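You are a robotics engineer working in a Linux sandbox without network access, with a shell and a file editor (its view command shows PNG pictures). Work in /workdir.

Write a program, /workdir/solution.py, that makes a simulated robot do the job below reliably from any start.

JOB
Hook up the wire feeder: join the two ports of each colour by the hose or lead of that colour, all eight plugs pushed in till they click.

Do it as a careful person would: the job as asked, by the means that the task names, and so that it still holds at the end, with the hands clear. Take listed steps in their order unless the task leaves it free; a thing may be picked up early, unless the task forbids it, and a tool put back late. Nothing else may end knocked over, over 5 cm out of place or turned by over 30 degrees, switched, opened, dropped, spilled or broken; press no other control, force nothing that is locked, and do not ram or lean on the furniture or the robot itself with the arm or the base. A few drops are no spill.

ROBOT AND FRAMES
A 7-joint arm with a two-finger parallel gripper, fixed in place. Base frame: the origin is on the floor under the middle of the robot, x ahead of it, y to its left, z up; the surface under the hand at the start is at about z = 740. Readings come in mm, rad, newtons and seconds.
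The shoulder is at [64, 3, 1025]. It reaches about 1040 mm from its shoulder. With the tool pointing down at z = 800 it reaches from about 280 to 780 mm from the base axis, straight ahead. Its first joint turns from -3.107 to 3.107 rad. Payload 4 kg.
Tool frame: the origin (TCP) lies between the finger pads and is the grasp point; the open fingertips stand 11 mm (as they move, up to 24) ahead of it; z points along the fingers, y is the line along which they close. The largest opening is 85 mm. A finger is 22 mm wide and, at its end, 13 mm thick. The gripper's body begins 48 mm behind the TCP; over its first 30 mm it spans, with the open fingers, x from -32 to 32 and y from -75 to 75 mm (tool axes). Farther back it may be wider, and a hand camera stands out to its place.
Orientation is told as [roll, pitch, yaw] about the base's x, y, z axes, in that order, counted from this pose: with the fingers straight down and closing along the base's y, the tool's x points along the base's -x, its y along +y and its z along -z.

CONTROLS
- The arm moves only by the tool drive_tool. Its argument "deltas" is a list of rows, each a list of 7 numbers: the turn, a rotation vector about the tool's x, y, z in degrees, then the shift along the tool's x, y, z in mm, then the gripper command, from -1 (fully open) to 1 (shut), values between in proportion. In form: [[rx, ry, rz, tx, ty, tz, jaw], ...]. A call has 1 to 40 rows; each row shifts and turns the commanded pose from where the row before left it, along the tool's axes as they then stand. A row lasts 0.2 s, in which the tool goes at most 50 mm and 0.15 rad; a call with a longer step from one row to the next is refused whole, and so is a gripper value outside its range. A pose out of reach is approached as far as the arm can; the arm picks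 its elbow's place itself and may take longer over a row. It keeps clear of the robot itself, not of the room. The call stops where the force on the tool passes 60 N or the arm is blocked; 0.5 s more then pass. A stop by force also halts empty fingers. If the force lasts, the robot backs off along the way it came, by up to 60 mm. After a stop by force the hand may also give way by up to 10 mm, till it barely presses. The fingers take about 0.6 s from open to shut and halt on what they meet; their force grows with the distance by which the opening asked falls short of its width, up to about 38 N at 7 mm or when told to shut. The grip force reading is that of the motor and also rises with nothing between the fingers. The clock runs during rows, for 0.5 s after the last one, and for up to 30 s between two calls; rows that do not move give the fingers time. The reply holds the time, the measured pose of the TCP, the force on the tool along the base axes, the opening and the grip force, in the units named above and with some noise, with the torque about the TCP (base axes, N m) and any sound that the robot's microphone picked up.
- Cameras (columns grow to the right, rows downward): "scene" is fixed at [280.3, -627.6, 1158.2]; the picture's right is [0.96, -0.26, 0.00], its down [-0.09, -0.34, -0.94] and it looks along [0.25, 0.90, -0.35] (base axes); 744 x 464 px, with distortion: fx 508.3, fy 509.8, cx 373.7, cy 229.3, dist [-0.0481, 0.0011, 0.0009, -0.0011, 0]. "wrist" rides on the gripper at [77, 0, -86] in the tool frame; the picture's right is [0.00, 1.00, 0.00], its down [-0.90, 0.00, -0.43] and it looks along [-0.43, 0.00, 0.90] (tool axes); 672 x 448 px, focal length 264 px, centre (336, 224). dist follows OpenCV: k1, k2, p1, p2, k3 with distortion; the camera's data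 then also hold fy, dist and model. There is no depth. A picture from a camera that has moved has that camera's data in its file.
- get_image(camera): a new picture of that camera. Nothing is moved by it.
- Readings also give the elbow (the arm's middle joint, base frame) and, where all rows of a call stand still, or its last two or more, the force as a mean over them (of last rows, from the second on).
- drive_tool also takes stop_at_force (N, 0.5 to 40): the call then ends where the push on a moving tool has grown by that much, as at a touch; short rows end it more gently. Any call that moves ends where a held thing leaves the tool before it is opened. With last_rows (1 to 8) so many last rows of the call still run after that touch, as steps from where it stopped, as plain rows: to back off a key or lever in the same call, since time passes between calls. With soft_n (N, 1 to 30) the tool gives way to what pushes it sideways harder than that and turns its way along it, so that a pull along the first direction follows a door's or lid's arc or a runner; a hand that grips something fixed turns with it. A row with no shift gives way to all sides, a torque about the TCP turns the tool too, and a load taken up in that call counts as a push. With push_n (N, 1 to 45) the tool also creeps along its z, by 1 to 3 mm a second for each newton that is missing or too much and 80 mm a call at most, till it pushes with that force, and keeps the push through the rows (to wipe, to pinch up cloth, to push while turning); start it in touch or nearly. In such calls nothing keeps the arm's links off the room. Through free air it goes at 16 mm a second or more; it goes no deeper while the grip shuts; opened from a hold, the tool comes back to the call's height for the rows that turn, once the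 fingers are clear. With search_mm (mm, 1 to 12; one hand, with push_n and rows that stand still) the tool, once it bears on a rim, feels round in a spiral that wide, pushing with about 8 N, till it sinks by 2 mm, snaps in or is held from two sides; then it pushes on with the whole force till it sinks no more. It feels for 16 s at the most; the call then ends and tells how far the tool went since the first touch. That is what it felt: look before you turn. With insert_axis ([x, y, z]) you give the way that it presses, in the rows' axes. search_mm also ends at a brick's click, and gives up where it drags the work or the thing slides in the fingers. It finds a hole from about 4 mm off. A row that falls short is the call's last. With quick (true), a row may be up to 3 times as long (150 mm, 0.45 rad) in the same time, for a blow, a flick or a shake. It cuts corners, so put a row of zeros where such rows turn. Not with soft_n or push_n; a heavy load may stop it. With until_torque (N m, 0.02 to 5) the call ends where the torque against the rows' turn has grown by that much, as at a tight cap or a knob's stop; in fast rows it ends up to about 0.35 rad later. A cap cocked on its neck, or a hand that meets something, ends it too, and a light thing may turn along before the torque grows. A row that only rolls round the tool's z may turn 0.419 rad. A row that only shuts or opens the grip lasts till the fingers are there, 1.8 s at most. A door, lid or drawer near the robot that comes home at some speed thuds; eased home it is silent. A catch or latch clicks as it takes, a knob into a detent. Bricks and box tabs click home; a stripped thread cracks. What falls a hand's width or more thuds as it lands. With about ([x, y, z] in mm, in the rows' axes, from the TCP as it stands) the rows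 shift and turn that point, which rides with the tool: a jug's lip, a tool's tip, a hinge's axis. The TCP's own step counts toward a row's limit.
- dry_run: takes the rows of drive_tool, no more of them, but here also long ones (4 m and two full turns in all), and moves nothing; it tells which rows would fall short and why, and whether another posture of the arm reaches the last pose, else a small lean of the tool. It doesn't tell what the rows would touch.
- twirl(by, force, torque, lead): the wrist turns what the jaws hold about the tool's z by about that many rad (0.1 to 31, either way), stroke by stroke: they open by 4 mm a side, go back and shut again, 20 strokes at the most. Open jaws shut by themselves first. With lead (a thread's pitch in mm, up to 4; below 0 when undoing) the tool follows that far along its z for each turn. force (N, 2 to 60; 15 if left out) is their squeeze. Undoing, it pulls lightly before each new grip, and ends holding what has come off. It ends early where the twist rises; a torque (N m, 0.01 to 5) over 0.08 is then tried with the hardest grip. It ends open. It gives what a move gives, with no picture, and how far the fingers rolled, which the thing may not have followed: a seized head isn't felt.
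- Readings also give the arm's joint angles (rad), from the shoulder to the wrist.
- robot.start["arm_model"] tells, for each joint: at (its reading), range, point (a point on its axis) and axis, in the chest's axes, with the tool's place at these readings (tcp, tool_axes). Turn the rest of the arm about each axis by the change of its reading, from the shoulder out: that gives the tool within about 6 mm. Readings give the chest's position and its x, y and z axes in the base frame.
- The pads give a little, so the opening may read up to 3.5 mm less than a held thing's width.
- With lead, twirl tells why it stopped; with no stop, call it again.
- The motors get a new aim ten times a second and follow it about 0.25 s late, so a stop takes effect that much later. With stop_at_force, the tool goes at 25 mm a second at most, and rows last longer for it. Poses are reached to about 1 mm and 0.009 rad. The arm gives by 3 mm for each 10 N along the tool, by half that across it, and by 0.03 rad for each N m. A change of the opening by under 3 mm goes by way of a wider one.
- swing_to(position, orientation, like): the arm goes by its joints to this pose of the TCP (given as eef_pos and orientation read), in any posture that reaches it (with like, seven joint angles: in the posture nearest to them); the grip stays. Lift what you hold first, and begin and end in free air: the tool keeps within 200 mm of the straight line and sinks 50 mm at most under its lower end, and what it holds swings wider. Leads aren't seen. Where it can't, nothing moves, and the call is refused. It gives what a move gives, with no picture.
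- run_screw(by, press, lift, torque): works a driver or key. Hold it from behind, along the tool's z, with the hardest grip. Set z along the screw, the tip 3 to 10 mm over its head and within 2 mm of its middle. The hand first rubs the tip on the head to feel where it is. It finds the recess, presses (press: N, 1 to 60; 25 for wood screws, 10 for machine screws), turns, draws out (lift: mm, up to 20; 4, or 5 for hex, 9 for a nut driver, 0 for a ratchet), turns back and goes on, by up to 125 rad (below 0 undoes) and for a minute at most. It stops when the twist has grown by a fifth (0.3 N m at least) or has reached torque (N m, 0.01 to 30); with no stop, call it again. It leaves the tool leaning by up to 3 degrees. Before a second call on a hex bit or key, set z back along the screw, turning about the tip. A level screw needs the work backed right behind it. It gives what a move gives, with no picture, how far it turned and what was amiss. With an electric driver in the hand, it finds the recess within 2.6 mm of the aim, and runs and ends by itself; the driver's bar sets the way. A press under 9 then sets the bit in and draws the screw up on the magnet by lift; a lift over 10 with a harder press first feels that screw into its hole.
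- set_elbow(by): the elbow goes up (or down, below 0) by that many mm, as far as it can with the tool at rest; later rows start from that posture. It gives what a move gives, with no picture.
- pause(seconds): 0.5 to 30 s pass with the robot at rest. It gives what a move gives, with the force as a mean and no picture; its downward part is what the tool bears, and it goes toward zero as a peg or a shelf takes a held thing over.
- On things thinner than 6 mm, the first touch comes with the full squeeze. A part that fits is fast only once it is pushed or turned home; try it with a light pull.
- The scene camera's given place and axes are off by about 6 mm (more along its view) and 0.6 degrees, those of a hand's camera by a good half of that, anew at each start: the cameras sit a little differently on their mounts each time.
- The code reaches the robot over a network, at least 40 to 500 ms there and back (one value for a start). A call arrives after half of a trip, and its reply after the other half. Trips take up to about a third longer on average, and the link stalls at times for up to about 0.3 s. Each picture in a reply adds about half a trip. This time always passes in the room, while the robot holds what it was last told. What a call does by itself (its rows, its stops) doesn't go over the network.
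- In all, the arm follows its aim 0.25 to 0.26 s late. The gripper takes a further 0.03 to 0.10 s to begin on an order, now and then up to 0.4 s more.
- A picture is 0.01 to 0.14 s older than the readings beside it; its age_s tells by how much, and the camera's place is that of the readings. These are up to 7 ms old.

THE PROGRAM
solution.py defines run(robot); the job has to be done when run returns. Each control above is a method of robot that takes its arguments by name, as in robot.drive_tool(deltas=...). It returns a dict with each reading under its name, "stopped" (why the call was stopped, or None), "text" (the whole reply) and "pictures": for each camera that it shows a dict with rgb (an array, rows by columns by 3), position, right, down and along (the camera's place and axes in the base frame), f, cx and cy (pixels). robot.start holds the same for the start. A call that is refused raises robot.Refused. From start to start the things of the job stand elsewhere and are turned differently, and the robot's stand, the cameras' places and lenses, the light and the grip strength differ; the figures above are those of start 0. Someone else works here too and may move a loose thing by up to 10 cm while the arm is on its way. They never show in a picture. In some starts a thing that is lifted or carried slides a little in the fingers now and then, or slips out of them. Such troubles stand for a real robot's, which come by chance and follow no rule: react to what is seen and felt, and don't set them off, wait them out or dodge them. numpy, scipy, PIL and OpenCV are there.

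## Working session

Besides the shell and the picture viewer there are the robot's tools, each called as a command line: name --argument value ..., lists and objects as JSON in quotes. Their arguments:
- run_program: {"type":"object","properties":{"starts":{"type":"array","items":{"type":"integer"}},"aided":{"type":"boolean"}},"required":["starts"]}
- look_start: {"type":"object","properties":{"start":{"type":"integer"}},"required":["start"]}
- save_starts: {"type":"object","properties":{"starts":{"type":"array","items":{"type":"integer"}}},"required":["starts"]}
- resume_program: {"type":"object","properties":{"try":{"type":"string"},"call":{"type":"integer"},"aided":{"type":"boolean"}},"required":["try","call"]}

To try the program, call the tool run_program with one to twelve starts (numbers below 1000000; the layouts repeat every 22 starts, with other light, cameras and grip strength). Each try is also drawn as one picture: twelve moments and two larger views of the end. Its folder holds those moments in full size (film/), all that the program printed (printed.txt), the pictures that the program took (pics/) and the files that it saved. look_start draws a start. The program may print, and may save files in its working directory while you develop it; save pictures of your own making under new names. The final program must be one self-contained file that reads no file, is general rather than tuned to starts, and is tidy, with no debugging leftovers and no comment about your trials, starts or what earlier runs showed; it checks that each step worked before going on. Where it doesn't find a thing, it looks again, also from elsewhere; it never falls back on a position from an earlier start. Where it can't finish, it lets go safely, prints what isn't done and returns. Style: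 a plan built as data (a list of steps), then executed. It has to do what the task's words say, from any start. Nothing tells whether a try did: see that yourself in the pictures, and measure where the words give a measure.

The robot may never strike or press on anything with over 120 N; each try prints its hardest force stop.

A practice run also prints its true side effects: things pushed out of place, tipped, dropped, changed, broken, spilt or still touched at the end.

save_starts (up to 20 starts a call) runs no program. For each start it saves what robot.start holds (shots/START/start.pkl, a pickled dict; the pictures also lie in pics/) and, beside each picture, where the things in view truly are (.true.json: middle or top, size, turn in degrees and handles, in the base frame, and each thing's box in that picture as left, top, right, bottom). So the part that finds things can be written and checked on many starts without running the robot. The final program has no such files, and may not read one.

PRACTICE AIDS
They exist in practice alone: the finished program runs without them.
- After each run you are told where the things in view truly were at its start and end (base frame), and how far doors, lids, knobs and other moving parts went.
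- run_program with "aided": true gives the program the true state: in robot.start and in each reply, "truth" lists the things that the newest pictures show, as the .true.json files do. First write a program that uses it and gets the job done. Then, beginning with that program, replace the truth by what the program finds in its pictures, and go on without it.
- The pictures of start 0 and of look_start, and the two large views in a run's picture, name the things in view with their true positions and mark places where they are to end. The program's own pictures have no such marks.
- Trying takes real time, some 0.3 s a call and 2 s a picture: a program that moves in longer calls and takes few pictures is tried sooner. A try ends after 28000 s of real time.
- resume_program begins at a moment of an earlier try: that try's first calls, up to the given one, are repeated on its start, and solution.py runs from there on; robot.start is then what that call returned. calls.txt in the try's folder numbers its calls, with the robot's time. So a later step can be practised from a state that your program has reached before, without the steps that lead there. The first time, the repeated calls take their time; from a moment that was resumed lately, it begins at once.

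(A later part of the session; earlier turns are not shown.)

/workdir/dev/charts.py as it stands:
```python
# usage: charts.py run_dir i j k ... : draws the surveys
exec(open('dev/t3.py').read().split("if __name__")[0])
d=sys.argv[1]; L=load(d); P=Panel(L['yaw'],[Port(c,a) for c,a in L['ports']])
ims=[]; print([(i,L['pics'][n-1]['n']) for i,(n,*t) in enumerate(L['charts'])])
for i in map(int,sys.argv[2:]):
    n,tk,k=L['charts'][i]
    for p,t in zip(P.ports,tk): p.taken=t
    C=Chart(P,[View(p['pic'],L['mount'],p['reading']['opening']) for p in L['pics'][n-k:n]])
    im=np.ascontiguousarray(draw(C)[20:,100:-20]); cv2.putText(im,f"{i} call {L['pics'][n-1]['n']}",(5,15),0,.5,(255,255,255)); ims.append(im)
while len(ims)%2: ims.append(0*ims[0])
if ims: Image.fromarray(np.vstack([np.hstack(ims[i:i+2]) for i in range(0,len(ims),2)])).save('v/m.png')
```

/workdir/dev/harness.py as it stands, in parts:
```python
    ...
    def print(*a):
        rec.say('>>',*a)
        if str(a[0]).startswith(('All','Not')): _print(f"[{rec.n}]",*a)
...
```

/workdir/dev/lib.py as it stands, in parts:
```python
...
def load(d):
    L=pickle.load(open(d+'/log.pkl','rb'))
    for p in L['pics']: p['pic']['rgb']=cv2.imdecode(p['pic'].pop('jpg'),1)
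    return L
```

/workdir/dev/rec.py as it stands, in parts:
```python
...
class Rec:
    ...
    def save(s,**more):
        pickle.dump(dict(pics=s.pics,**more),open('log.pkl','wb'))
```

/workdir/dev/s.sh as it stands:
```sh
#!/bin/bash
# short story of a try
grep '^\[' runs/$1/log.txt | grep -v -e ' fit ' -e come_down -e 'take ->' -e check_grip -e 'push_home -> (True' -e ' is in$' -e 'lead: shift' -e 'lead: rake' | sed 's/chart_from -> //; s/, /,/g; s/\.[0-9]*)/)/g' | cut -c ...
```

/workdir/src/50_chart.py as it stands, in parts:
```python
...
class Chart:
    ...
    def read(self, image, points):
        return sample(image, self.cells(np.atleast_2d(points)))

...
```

```bash
cd /workdir; dev/s.sh 021_start3 48; echo; dev/s.sh 021_start9 40
```

```text
[28 60s] r[(280,62,90),(-33,34,-84)] g[(-76,80,102),(-381,14,-78)] b[(13,199,-102),(380,115,78)] y[(-95,142,84)]
[28 60s] plug_in ('green',(-76,80,749),'->',(-86,0,780))
[32 68s] measure -> ((-74,80,749),0,'tilt',12.0,'w',28.0,'perch',False)
[38 78s] hold -> (array([ 1.2,-0. ,16.9]),-12)
[58 116s] r[(279,61,90),(-32,34,-84)] g[(-304,174,-96)] b[(13,200,-102),(379,117,78)] y[(-93,143,84)]
[58 116s] plug_in ('green',(-304,174,749),'->',(-159,0,780))
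[62 123s] measure -> ((-307,174,749),0,'tilt',12.0,'w',28.0,'perch',True)
[68 132s] hold -> (array([ 0.8, 0. ,22.8]),-12)
[73 140s] hold -> (array([-0.4,-0. ,17.5]),-12)
[91 179s] r[(279,62,90),(-33,34,-84)] b[(14,200,-102),(379,117,78)] y[]
[91 179s] plug_in ('red',(279,62,749),'->',(166,0,780))
[95 187s] measure -> ((281,62,749),0,'tilt',12.0,'w',58.0,'perch',False)
[104 200s] hold -> (array([ 0.7,-0. ,17.2]),-11)
[122 236s] r[(-53,149,-84)] b[(380,116,78),(13,200,-102)] y[(-49,170,102),(-425,160,-96)]
[122 236s] shift ('red',(6,155,766),-86,22.0,'->',(10,182,766),-90)
[142 272s] r[(-41,191,-102)] b[(380,116,78),(17,219,-108)] y[(-50,168,96),(-425,160,-96)]
[142 272s] shift ('red',(17,181,766),80,22.0,'->',(-2,162,766),90)
[164 309s] r[(-55,158,-90)] b[(379,117,78),(15,219,-108)] y[(-425,158,-96),(-49,180,102)]
[164 309s] shift ('red',(55,158,766),-91,22.0,'->',(60,178,766),-102)
[184 344s] r[(-48,175,-90)] b[(16,222,-108),(378,117,78)] y[(-425,158,-96),(-49,195,102)]
[184 344s] shift ('red',(77,164,766),66,22.0,'->',(52,142,766),90)
[204 378s] r[(-51,174,-96)] b[(17,221,-108),(379,117,78)] y[(-425,159,-96),(-51,194,102)]
[204 378s] shift ('red',(111,143,766),57,22.0,'->',(121,162,766),40)
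[212 396s] >> connect: the arm was stopped on its way
[224 412s] r[(-33,178,-84)] b[(17,221,-108),(379,117,78)] y[(-425,158,-96),(-50,196,108)]
[224 412s] shift ('red',(144,126,765),206,22.0,'->',(125,142,765),226)
[232 433s] >> connect: the arm was stopped on its way
[245 455s] r[(-41,178,-90)] b[(17,222,-108),(378,117,78)] y[(-424,159,-96),(-50,197,102)]
[245 455s] shift ('red',(149,99,766),17,22.0,'->',(134,125,766),41)
[253 472s] >> connect: the arm was stopped on its way
[265 487s] r[(-42,174,-90)] b[(379,116,78),(16,222,-108)] y[(-425,159,-96),(-50,196,102)]
[265 487s] shift ('red',(46,171,766),85,22.0,'->',(26,162,766),90)
[285 522s] r[(-56,168,-96)] b[(17,221,-108),(379,117,78)] y[(-425,158,-96),(-49,194,102)]
[285 522s] shift ('red',(-7,161,766),-100,22.0,'->',(0,183,766),-90)
[304 556s] r[(-48,179,-96)] b[(18,221,-108),(379,116,78)] y[(-425,159,-96),(-52,203,108)]
[304 556s] shift ('red',(83,159,766),63,22.0,'->',(60,143,766),90)
[323 590s] r[(-55,150,-90)] b[(379,117,78),(16,222,-108)] y[(-51,201,108),(-424,159,-96)]
[323 590s] plug_in ('red',(-55,150,749),'->',(88,0,780))
[327 597s] measure -> ((-56,150,749),0,'tilt',12.0,'w',28.0,'perch',False)
[334 608s] hold -> (array([ 0.4, 0. ,17.3]),-12)
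[352 655s] b[(16,222,-108),(378,118,78)] y[(-425,158,-96),(-51,200,108)]
[352 655s] plug_in ('yellow',(-51,200,749),'->',(-28,0,780))
[356 663s] measure -> ((-48,202,749),0,'tilt',12.0,'w',28.0,'perch',False)
[363 673s] hold -> (array([-0.2,-0. ,17.4]),-11)
[381 710s] b[(381,116,78),(17,221,-108)] y[]
[381 710s] shift ('yellow',(-65,268,765),33,22.0,'->',(-201,143,765),90)
[404 758s] b[(379,116,78),(17,222,-108)] y[(-302,161,-90)]
[404 758s] plug_in ('yellow',(-302,161,749),'->',(-239,0,780))

[28 56s] r[(409,77,90),(97,63,-84)] g[(-108,42,90),(-420,9,-78)] b[(63,109,-72),(422,217,108)] y[(-293,115,-72),(65,214,108)]
[28 56s] plug_in ('green',(-420,9,748),'->',(-159,0,779))
[32 62s] measure -> ((-419,11,748),0,'tilt',12.0,'w',28.0,'perch',False)
[40 73s] hold -> (array([-0.1,-0. ,17.7]),-11)
[60 117s] r[(409,78,90),(97,63,-84)] g[(82,106,78)] b[(54,136,-84),(423,217,108)] y[(-292,115,-72),(64,216,108)]
[60 117s] shift ('green',(3,119,764),-100,22.0,'->',(-12,162,764),-90)
[79 150s] r[(409,78,90),(96,63,-84)] g[(60,174,96)] b[(424,217,108),(51,156,-90)] y[(-292,115,-72),(64,214,102)]
[79 150s] shift ('green',(2,168,765),-82,22.0,'->',(33,123,765),-90)
[101 184s] r[(408,78,90),(97,63,-84)] g[(69,130,84)] b[(424,217,108),(48,159,-90)] y[(-292,115,-72),(66,215,108)]
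[101 184s] shift ('green',(-22,142,765),-101,22.0,'->',(0,122,765),-90)
[121 218s] r[(96,63,-84),(410,78,90)] g[(73,128,84)] b[(48,159,-90),(424,217,108)] y[(-292,115,-72),(64,216,108)]
[121 218s] shift ('green',(-61,146,765),-80,22.0,'->',(-44,122,765),-90)
[140 249s] r[(410,78,90),(96,63,-84)] g[(71,143,90)] b[(43,157,-90),(420,208,102)] y[(-292,115,-72),(65,213,102)]
[140 249s] shift ('green',(-103,128,765),129,22.0,'->',(-85,122,765),91)
[151 273s] >> connect: the green lead does not come to lie where its plug can be gripped
[159 284s] r[(408,78,90),(96,63,-84)] g[(69,136,84)] b[(40,160,-90),(415,205,102)] y[(-292,115,-72),(64,214,108)]
[159 284s] shift ('green',(-136,109,764),139,22.0,'->',(-115,114,764),115)
[167 303s] >> connect: the arm was stopped on its way
[179 320s] r[(409,78,90),(97,63,-84)] g[(66,150,96)] b[(39,162,-90),(415,205,102)] y[(-293,115,-72),(65,214,108)]
[179 320s] shift ('green',(-151,86,765),-14,22.0,'->',(-129,105,765),-48)
[186 335s] >> connect: the arm was stopped on its way
[199 350s] r[(409,78,90),(97,63,-84)] g[(61,148,96)] b[(35,162,-90),(412,205,102)] y[(-292,115,-72),(65,216,108)]
[199 350s] shift ('green',(-22,143,765),-90,22.0,'->',(8,122,765),-90)
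[218 381s] r[(408,77,90),(96,63,-84)] g[(79,130,96)] b[(411,204,102),(34,161,-90)] y[(-293,115,-72),(64,216,108)]
[218 381s] plug_in ('green',(79,130,748),'->',(-86,0,779))
[222 388s] measure -> ((78,130,748),0,'tilt',12.0,'w',28.0,'perch',False)
[230 399s] hold -> (array([-0.3, 0. ,17.7]),-11)
[251 440s] r[(409,77,90),(96,62,-84)] b[(33,162,-90),(409,205,102)] y[(-292,115,-72),(65,214,108)]
[251 440s] plug_in ('red',(96,62,748),'->',(88,0,779))
[255 446s] measure -> ((94,62,748),0,'tilt',12.0,'w',28.0,'perch',False)
[263 456s] hold -> (array([-0.2,-0. ,17.7]),-12)
[284 490s] r[(305,204,96)] b[(403,216,96),(33,162,-84)] y[(-292,115,-72),(65,213,102)]
[284 490s] plug_in ('red',(305,204,748),'->',(166,0,779))
[288 497s] measure -> ((304,204,748),0,'tilt',12.0,'w',28.0,'perch',True)
[294 505s] hold -> (array([ 2.6, 0. ,22.4]),-12)
[299 513s] hold -> (array([ 1.2, 0. ,17.2]),-11)
[318 550s] b[(32,161,-84),(405,218,96)] y[(-293,115,-72),(65,213,102)]
[318 550s] plug_in ('blue',(32,161,748),'->',(30,0,779))
[322 557s] measure -> ((32,161,748),0,'tilt',12.0,'w',28.0,'perch',False)
[330 567s] hold -> (array([ 1. , 0. ,17.4]),-12)
```

```bash
cd /workdir; python3 dev/charts.py runs/021_start3 3 4 5 6; cp v/m.png v/a.png; python3 dev/charts.py runs/021_start9 1 2 3 4; python3 -c "
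from PIL import Image
a=Image.open('v/a.png');b=Image.open('v/m.png');c=Image.new('RGB',(a.width,a.height+b.height));c.paste(a,(0,0));c.paste(b,(0,a.height));c.save('v/m.png');print(c.size)"
```

```text
[(0, 28), (1, 58), (2, 91), (3, 122), (4, 142), (5, 164), (6, 184), (7, 204), (8, 224), (9, 245), (10, 265), (11, 285), (12, 304), (13, 323), (14, 352), (15, 381), (16, 404), (17, 433), (18, 462), (19, 485)]
[(0, 28), (1, 60), (2, 79), (3, 101), (4, 121), (5, 140), (6, 159), (7, 179), (8, 199), (9, 218), (10, 251), (11, 284), (12, 318), (13, 348), (14, 369), (15, 398), (16, 426), (17, 446)]
(1680, 1336)
```

View /workdir/v/m.png

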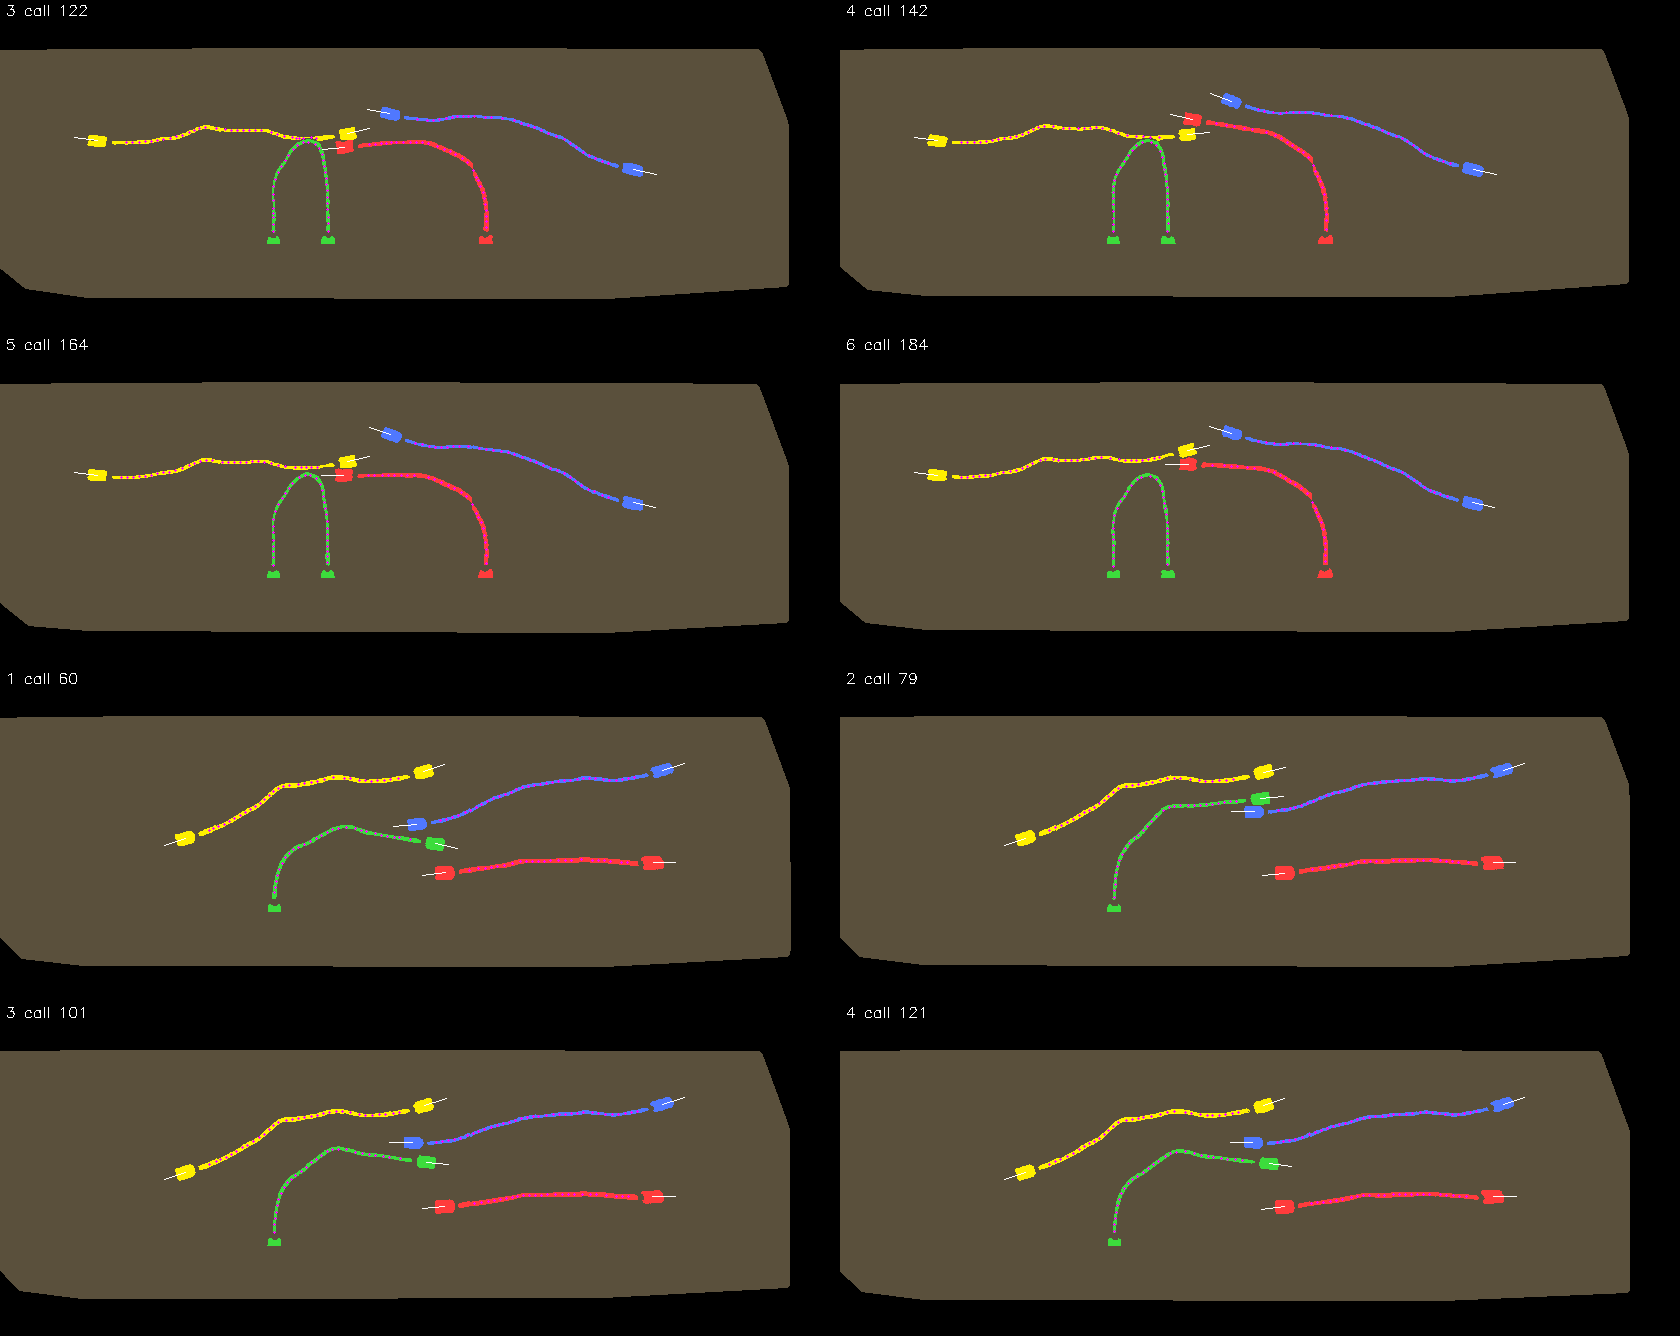

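```bash
cd /workdir; for s in 2 13 14; do dev/s.sh 021_start$s 9; echo; done; cat dev/lib.py | head -30; ls shots/1 shots/1/pics; python3 - <<'E'
import json
print(json.load(open('/workdir/shots/1/pics/000_scene.true.json')).__repr__()[:1200])
E
```

```text
[28 72s] r[(394,76,96),(86,33,-78)] g[(-389,13,-84),(-76,27,90)] b[(87,106,-78),(455,163,96)] y[(-422,221,-96),(-52,192,84)]
[28 72s] plug_in ('green',(-389,13,749),'->',(-159,0,780))
[30 78s] >> connect: the green plug does not lie as it was charted
[40 93s] r[(394,76,96),(85,33,-78)] g[(-388,12,-84),(-76,26,90)] b[(455,163,96),(86,106,-78)] y[(-52,191,84),(-423,221,-96)]
[40 93s] plug_in ('green',(-388,12,749),'->',(-159,0,780))
[42 99s] >> connect: the green plug does not lie as it was charted
[52 114s] r[(395,76,96),(85,33,-78)] g[(-75,26,90),(-389,12,-84)] b[(87,106,-78),(456,162,96)] y[(-52,191,84),(-422,221,-96)]
[52 114s] plug_in ('green',(-389,12,749),'->',(-159,0,780))
[54 120s] >> connect: the green plug does not lie as it was charted

[28 68s] r[(415,83,96),(102,50,-78)] g[(-352,87,-90),(-41,82,84)] b[(460,149,90),(85,146,-90)] y[(-441,89,-72),(-82,198,108)]
[28 68s] plug_in ('red',(102,50,749),'->',(88,0,780))
[32 76s] measure -> ((102,50,749),0,'tilt',12.0,'w',58.0,'perch',False)
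[37 84s] >> connect: something is under the fingers beside the red plug
[47 101s] r[(415,84,96),(104,49,-78)] g[(-352,87,-90),(-41,81,84)] b[(460,149,90),(86,147,-90)] y[(-440,90,-72),(-83,197,108)]
[47 101s] plug_in ('red',(415,84,749),'->',(166,0,780))
[51 111s] measure -> ((413,83,749),0,'tilt',22.0,'w',28.0,'perch',False)
[59 126s] hold -> (array([ 1.1, 0. ,18.2]),-21)
[81 179s] r[(-45,183,-96)] g[(-40,82,84),(-353,86,-90)] b[(460,149,90),(89,145,-84)] y[(-441,89,-72),(-84,200,108)]

[28 63s] r[(20,81,-96),(333,42,84)] g[(-342,62,-66),(-52,179,108)] b[(457,150,84),(84,172,-90)] y[(-76,26,84)]
[28 63s] shift ('yellow',(-176,53,767),66,22.0,'->',(-146,140,767),66)
[48 103s] r[(20,81,-96),(332,42,84)] g[(-338,64,-66),(-48,180,108)] b[(456,150,84),(84,174,-90)] y[(-334,-67,-36),(-30,119,108)]
[48 103s] plug_in ('red',(20,81,750),'->',(88,0,781))
[52 111s] measure -> ((18,81,750),0,'tilt',12.0,'w',28.0,'perch',False)
[58 122s] hold -> (array([ 2.1,-0. ,15.9]),-12)
[77 160s] r[(299,196,102)] g[(-338,64,-66),(-48,181,108)] b[(441,157,72),(82,174,-84)] y[(-333,-67,-36),(-31,118,102)]
[77 160s] plug_in ('red',(299,196,750),'->',(166,0,781))
[81 168s] measure -> ((299,196,750),0,'tilt',12.0,'w',28.0,'perch',True)

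import glob,pickle,sys,json
for f in sorted(glob.glob('/workdir/src/*.py')): exec(compile(open(f).read(),f,'exec'))
from PIL import Image
np.set_printoptions(precision=2,suppress=True,linewidth=200)
def load(d):
    L=pickle.load(open(d+'/log.pkl','rb'))
    for p in L['pics']: p['pic']['rgb']=cv2.imdecode(p['pic'].pop('jpg'),1)
    return L
shots/1:
pics
start.pkl

shots/1/pics:
000_scene.json
000_scene.png
000_scene.true.json
000_wrist.json
000_wrist.png
000_wrist.true.json
{'time_s': 0.0, 'things': [{'name': 'red water hose', 'centre': [508.0, 311.0, 744.0], 'corners': [[486.0, 178.0, 749.0], [540.0, 442.0, 749.0], [540.0, 442.0, 749.0], [486.0, 178.0, 749.0]], 'top_z': 749.0, 'box': [194, 277, 364, 315]}, {'name': 'red hose plug', 'centre': [546.0, 469.0, 749.0], 'size': [18.0, 18.0, 59.0], 'yaw': -12.0, 'tilt': 90, 'foot_top_z': [738.0, 759.0], 'box': [151, 307, 195, 324]}, {'name': 'red hose plug', 'centre': [481.0, 151.0, 749.0], 'size': [18.0, 18.0, 59.0], 'yaw': 168.0, 'tilt': 90, 'foot_top_z': [738.0, 759.0], 'box': [362, 267, 396, 283]}, {'name': 'blue water hose', 'centre': [389.0, 362.0, 744.0], 'corners': [[412.0, 198.0, 749.0], [412.0, 198.0, 749.0], [399.0, 528.0, 749.0], [399.0, 528.0, 749.0]], 'top_z': 749.0, 'box': [165, 298, 380, 385]}, {'name': 'blue hose plug', 'centre': [398.0, 555.0, 749.0], 'size': [18.0, 18.0, 59.0], 'yaw': 2.0, 'tilt': 90, 'foot_top_z': [740.0, 758.0], 'box': [115, 377, 168, 404]}, {'name': 'blue hose plug', 'centre': [413.0, 171.0, 749.0], 'size': [18.0, 18.0, 59.0], 'yaw': -178.0, 'tilt': 90, 'foot_top_z': [740.0, 758.0], 'box': [378, 286, 410, 304]}, {'name': 'green gas hose', 'centre': [593.0, -37.0, 746.0
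```

```bash
cd /workdir; python3 - <<'E'
import json,numpy as np,glob
for k in range(22):
    T={}
    for f in glob.glob(f'shots/{k}/pics/*.true.json'):
        for t in json.load(open(f))['things']:
            if 'plug' in t['name']: T[tuple(t['centre'])]=t
    yaw,o=(45,(533,318)) if k in(6,10,16,17,19,21) else (0,(602 if k in(7,20) else 652,199))
    i=np.array([np.cos(np.radians(yaw)),np.sin(np.radians(yaw))]); a=np.array([-i[1],i[0]]); out={}
    for t in T.values():
        y=t['yaw']+90; p=np.array(t['centre'][:2])-5.5*np.array([np.cos(np.radians(y)),np.sin(np.radians(y))])-o
        out.setdefault(t['name'][0],[]).append((round(p@a),round(-p@i),round((y-yaw+180)%360-180)))
    print(k,yaw,' '.join(c+str(sorted(out.get(c,[]))).replace(' ','') for c in 'rgby'))
E
dev/s.sh 021_start2 22 9; sed -n 28,40p runs/021_start2/log.txt | cut -c1-200;  awk '$1>=31 && $1<=38' runs/021_start13/log.txt | cut -c1-200
```

```text
0 0 r[(-50,65,-110),(258,9,89)] g[(-308,97,-77),(-1,168,103)] b[(111,119,-93),(481,66,82)] y[(-352,150,-77),(12,238,103)]
1 0 r[(-43,170,-102),(265,107,78)] g[(-387,13,-77),(-83,99,109)] b[(-23,239,-88),(351,254,92)] y[(-480,60,-94),(-110,27,85)]
2 0 r[(82,33,-82),(394,75,98)] g[(-390,13,-88),(-75,27,92)] b[(84,106,-81),(455,162,99)] y[(-423,222,-95),(-49,191,85)]
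3 0 r[(-33,34,-85),(281,62,95)] g[(-382,14,-78),(-74,80,102)] b[(13,200,-103),(378,115,77)] y[(-469,157,-92),(-94,143,88)]
4 0 r[(7,77,-84),(320,111,96)] g[(-240,104,-73),(61,196,107)] b[(65,140,-83),(437,186,97)] y[(-440,94,-77),(-75,182,104)]
5 0 r[(36,81,-94),(350,55,86)] g[(-367,27,-82),(-55,68,98)] b[(-49,249,-101),(318,175,79)] y[(-349,235,-105),(13,139,75)]
6 45 r[(-66,210,-111),(228,100,69)] g[(-415,-19,-80),(-106,36,100)] b[(44,208,-91),(418,204,90)] y[(-333,-27,-73),(24,85,107)]
7 0 r[(91,65,-104),(396,-14,76)] g[(-409,82,-98),(-97,39,82)] b[(-13,197,-95),(361,166,85)] y[(-423,195,-102),(-56,118,78)]
8 0 r[(25,77,-106),(327,-10,74)] g[(-352,161,-90),(-38,161,90)] b[(-56,242,-92),(319,227,88)] y[(-400,3,-86),(-26,29,94)]
9 0 r[(93,63,-87),(408,78,93)] g[(-420,12,-84),(-107,43,96)] b[(62,110,-74),(421,215,107)] y[(-295,115,-74),(66,214,106)]
10 45 r[(27,81,-94),(340,62,86)] g[(-385,55,-90),(-71,57,90)] b[(-26,182,-92),(348,167,88)] y[(-362,152,-79),(5,223,101)]
11 0 r[(104,48,-105),(407,-35,75)] g[(-352,21,-81),(-41,70,99)] b[(-36,255,-105),(325,154,75)] y[(-306,150,-85),(67,186,96)]
12 0 r[(-27,39,-81),(284,87,99)] g[(-262,225,-101),(47,165,79)] b[(137,29,-99),(507,-31,81)] y[(-477,82,-85),(-103,113,95)]
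13 0 r[(101,50,-84),(414,83,96)] g[(-353,87,-91),(-38,82,89)] b[(84,146,-90),(458,149,90)] y[(-441,90,-73),(-83,198,107)]
14 0 r[(17,81,-97),(330,42,83)] g[(-343,62,-68),(-51,180,112)] b[(81,174,-94),(455,150,86)] y[(-451,45,-93),(-76,26,87)]
15 0 r[(0,34,-86),(314,56,94)] g[(-404,68,-96),(-91,34,84)] b[(-38,181,-91),(337,176,89)] y[(-363,139,-96),(10,103,85)]
16 45 r[(37,53,-86),(351,76,94)] g[(-373,46,-86),(-60,70,94)] b[(-14,179,-79),(352,253,102)] y[(-323,258,-95),(50,227,85)]
17 45 r[(91,27,-93),(405,9,87)] g[(-273,114,-78),(34,178,102)] b[(56,111,-97),(428,66,83)] y[(-456,20,-76),(-93,109,104)]
18 0 r[(96,54,-102),(403,-13,78)] g[(-362,64,-87),(-47,81,93)] b[(86,119,-88),(461,131,92)] y[(-392,233,-103),(-26,151,77)]
19 45 r[(40,76,-89),(354,85,91)] g[(-235,201,-93),(76,169,80)] b[(-244,277,-105),(128,212,87)] y[(-429,81,-89),(-55,90,91)]
20 0 r[(-23,194,-102),(285,129,78)] g[(-242,104,-79),(67,162,101)] b[(56,67,-97),(428,19,83)] y[(-322,16,-75),(40,114,105)]
21 45 r[(71,56,-104),(376,-19,76)] g[(-347,25,-82),(-35,67,98)] b[(-4,165,-89),(370,172,91)] y[(-425,143,-77),(-61,226,103)]
[54 120s] >> connect: the green plug does not lie as it was charted
[64 135s] r[(85,33,-78),(395,76,96)] g[(-76,26,90),(-388,12,-84)] b[(86,106,-78),(456,163,96)] y[(-52,192,84),(-423,221,-96)]
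[64 135s] rake ((-206,36,743),(-206,20,766))
[80 165s] r[(395,76,96),(85,33,-78)] g[(-76,54,78),(-378,20,-66)] b[(456,163,96),(86,106,-78)] y[(-52,192,84),(-422,221,-96)]
[80 165s] plug_in ('green',(-76,54,749),'->',(-86,0,780))
[84 173s] measure -> ((-76,53,749),0,'tilt',12.0,'w',58.0,'perch',False)
[91 184s] hold -> (array([-0.1,-0. ,17.9]),-12)
[112 223s] r[(395,75,96),(85,33,-78)] g[(-287,210,-108)] b[(455,163,96),(87,106,-78)] y[(-52,192,84),(-422,225,-96)]
[112 223s] plug_in ('green',(-287,210,749),'->',(-159,0,780))
[116 231s] measure -> ((-289,210,749),0,'tilt',12.0,'w',28.0,'perch',True)
[124 243s] hold -> (array([ 1.1, 0. ,18.7]),-11)
[142 284s] r[(395,76,96),(85,33,-78)] b[(87,106,-78),(457,163,96)] y[(-422,226,-96),(-51,191,84)]
[142 284s] plug_in ('red',(395,76,749),'->',(166,0,780))
[146 293s] measure -> ((394,76,749),0,'tilt',22.0,'w',28.0,'perch',False)
   28 picture 11 wrist
[28 72s] chart_from -> r[(394, 76, 96), (86, 33, -78)] g[(-389, 13, -84), (-76, 27, 90)] b[(87, 106, -78), (455, 163, 96)] y[(-422, 221, -96), (-52, 192, 84)]
[28 72s] plug_in ('green', (-389, 13, 749.0), '->', (-159, 0, 780.0))
   29 78.4 drive 15  p[569.6, -198.7, 859.7] o[-0.2, -5.4, -84.0] F[0.3, 0.3, -0.5] w28.7 q6=-1.089 q7=-1.62 
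   30 picture 12 wrist
[30 78s] fit 1 (-393, 9, 739.7) 11.7 1.0 err None
[30 78s] >> connect: the green plug does not lie as it was charted
   31 80.2 drive 2  p[570.0, -200.4, 859.8] o[-0.2, -5.4, -84.0] F[-0.1, -0.3, 0.5] w28.7 q6=-1.091 q7=-1.616 
   32 81.6 drive 3  p[551.1, -199.9, 894.8] o[-0.2, -5.4, -84.0] F[0.0, 0.2, -0.2] w28.7 q6=-1.131 q7=-1.587 
   33 85.4 drive 15  p[516.3, -141.9, 964.0] o[0.0, 7.8, 0.0] F[0.4, 1.0, 0.7] w84.9 q6=-1.552 q7=-0.276 
   34 picture 13 wrist
   35 88.0 drive 7  p[515.9, 47.8, 963.2] o[-0.1, 7.8, -0.1] F[0.2, -0.3, 0.3] w84.9 q6=-1.484 q7=-0.644 
   36 picture 14 wrist
   31 76.5 drive 4  p[587.4, 300.8, 815.8] o[0.0, -12.1, -83.1] F[-0.5, -0.8, 0.1] w58.2 q6=-1.342 q7=-2.396 
   32 picture 13 wrist
   33 78.8 drive 2  p[585.5, 302.3, 794.0] o[0.0, -12.1, -83.0] F[-1.6, -0.6, -0.1] w58.0 q6=-1.3 q7=-2.416 
   34 80.2 drive 2  p[585.4, 301.1, 794.7] o[0.0, -12.1, -83.3] F[-1.8, 0.7, -1.0] w58.0 q6=-1.3 q7=-2.419 
   35 81.6 drive 2  p[585.4, 299.7, 794.1] o[0.1, -12.1, -83.5] F[-0.5, 0.1, 0.7] w58.0 q6=-1.299 q7=-2.423 
   36 83.0 drive 2  p[585.2, 300.0, 793.7] o[0.0, -12.1, -83.5] F[0.0, -1.0, 0.2] w58.6 q6=-1.299 q7=-2.421 
   37 84.5 drive 6 stop_at_force=4 p[585.0, 301.4, 792.0] o[0.0, -12.1, -83.5] F[-0.4, 1.1, -0.4] w58.6 q6=-1.299 q7=-2.423 stopped in row 2: the force on the tool changed by as much as was asked; the
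   38 86.1 drive 3  p[584.1, 298.9, 840.6] o[0.0, -12.0, -83.5] F[0.4, -0.4, -0.2] w58.6 q6=-1.381 q7=-2.391 
```

```bash
cd /workdir; ls runs/021_start13/film | head -3; python3 - <<'E'
exec(open('dev/lib.py').read())
L=load('runs/021_start13')
ims=[L['pics'][i]['pic']['rgb'] for i in (0,6,7,13)]
im=np.vstack([np.hstack(ims[:2]),np.hstack(ims[2:])]); Image.fromarray(im).save('v/m.png')
E
```

```text
00_0s.png
01_29s.png
02_74s.png
```

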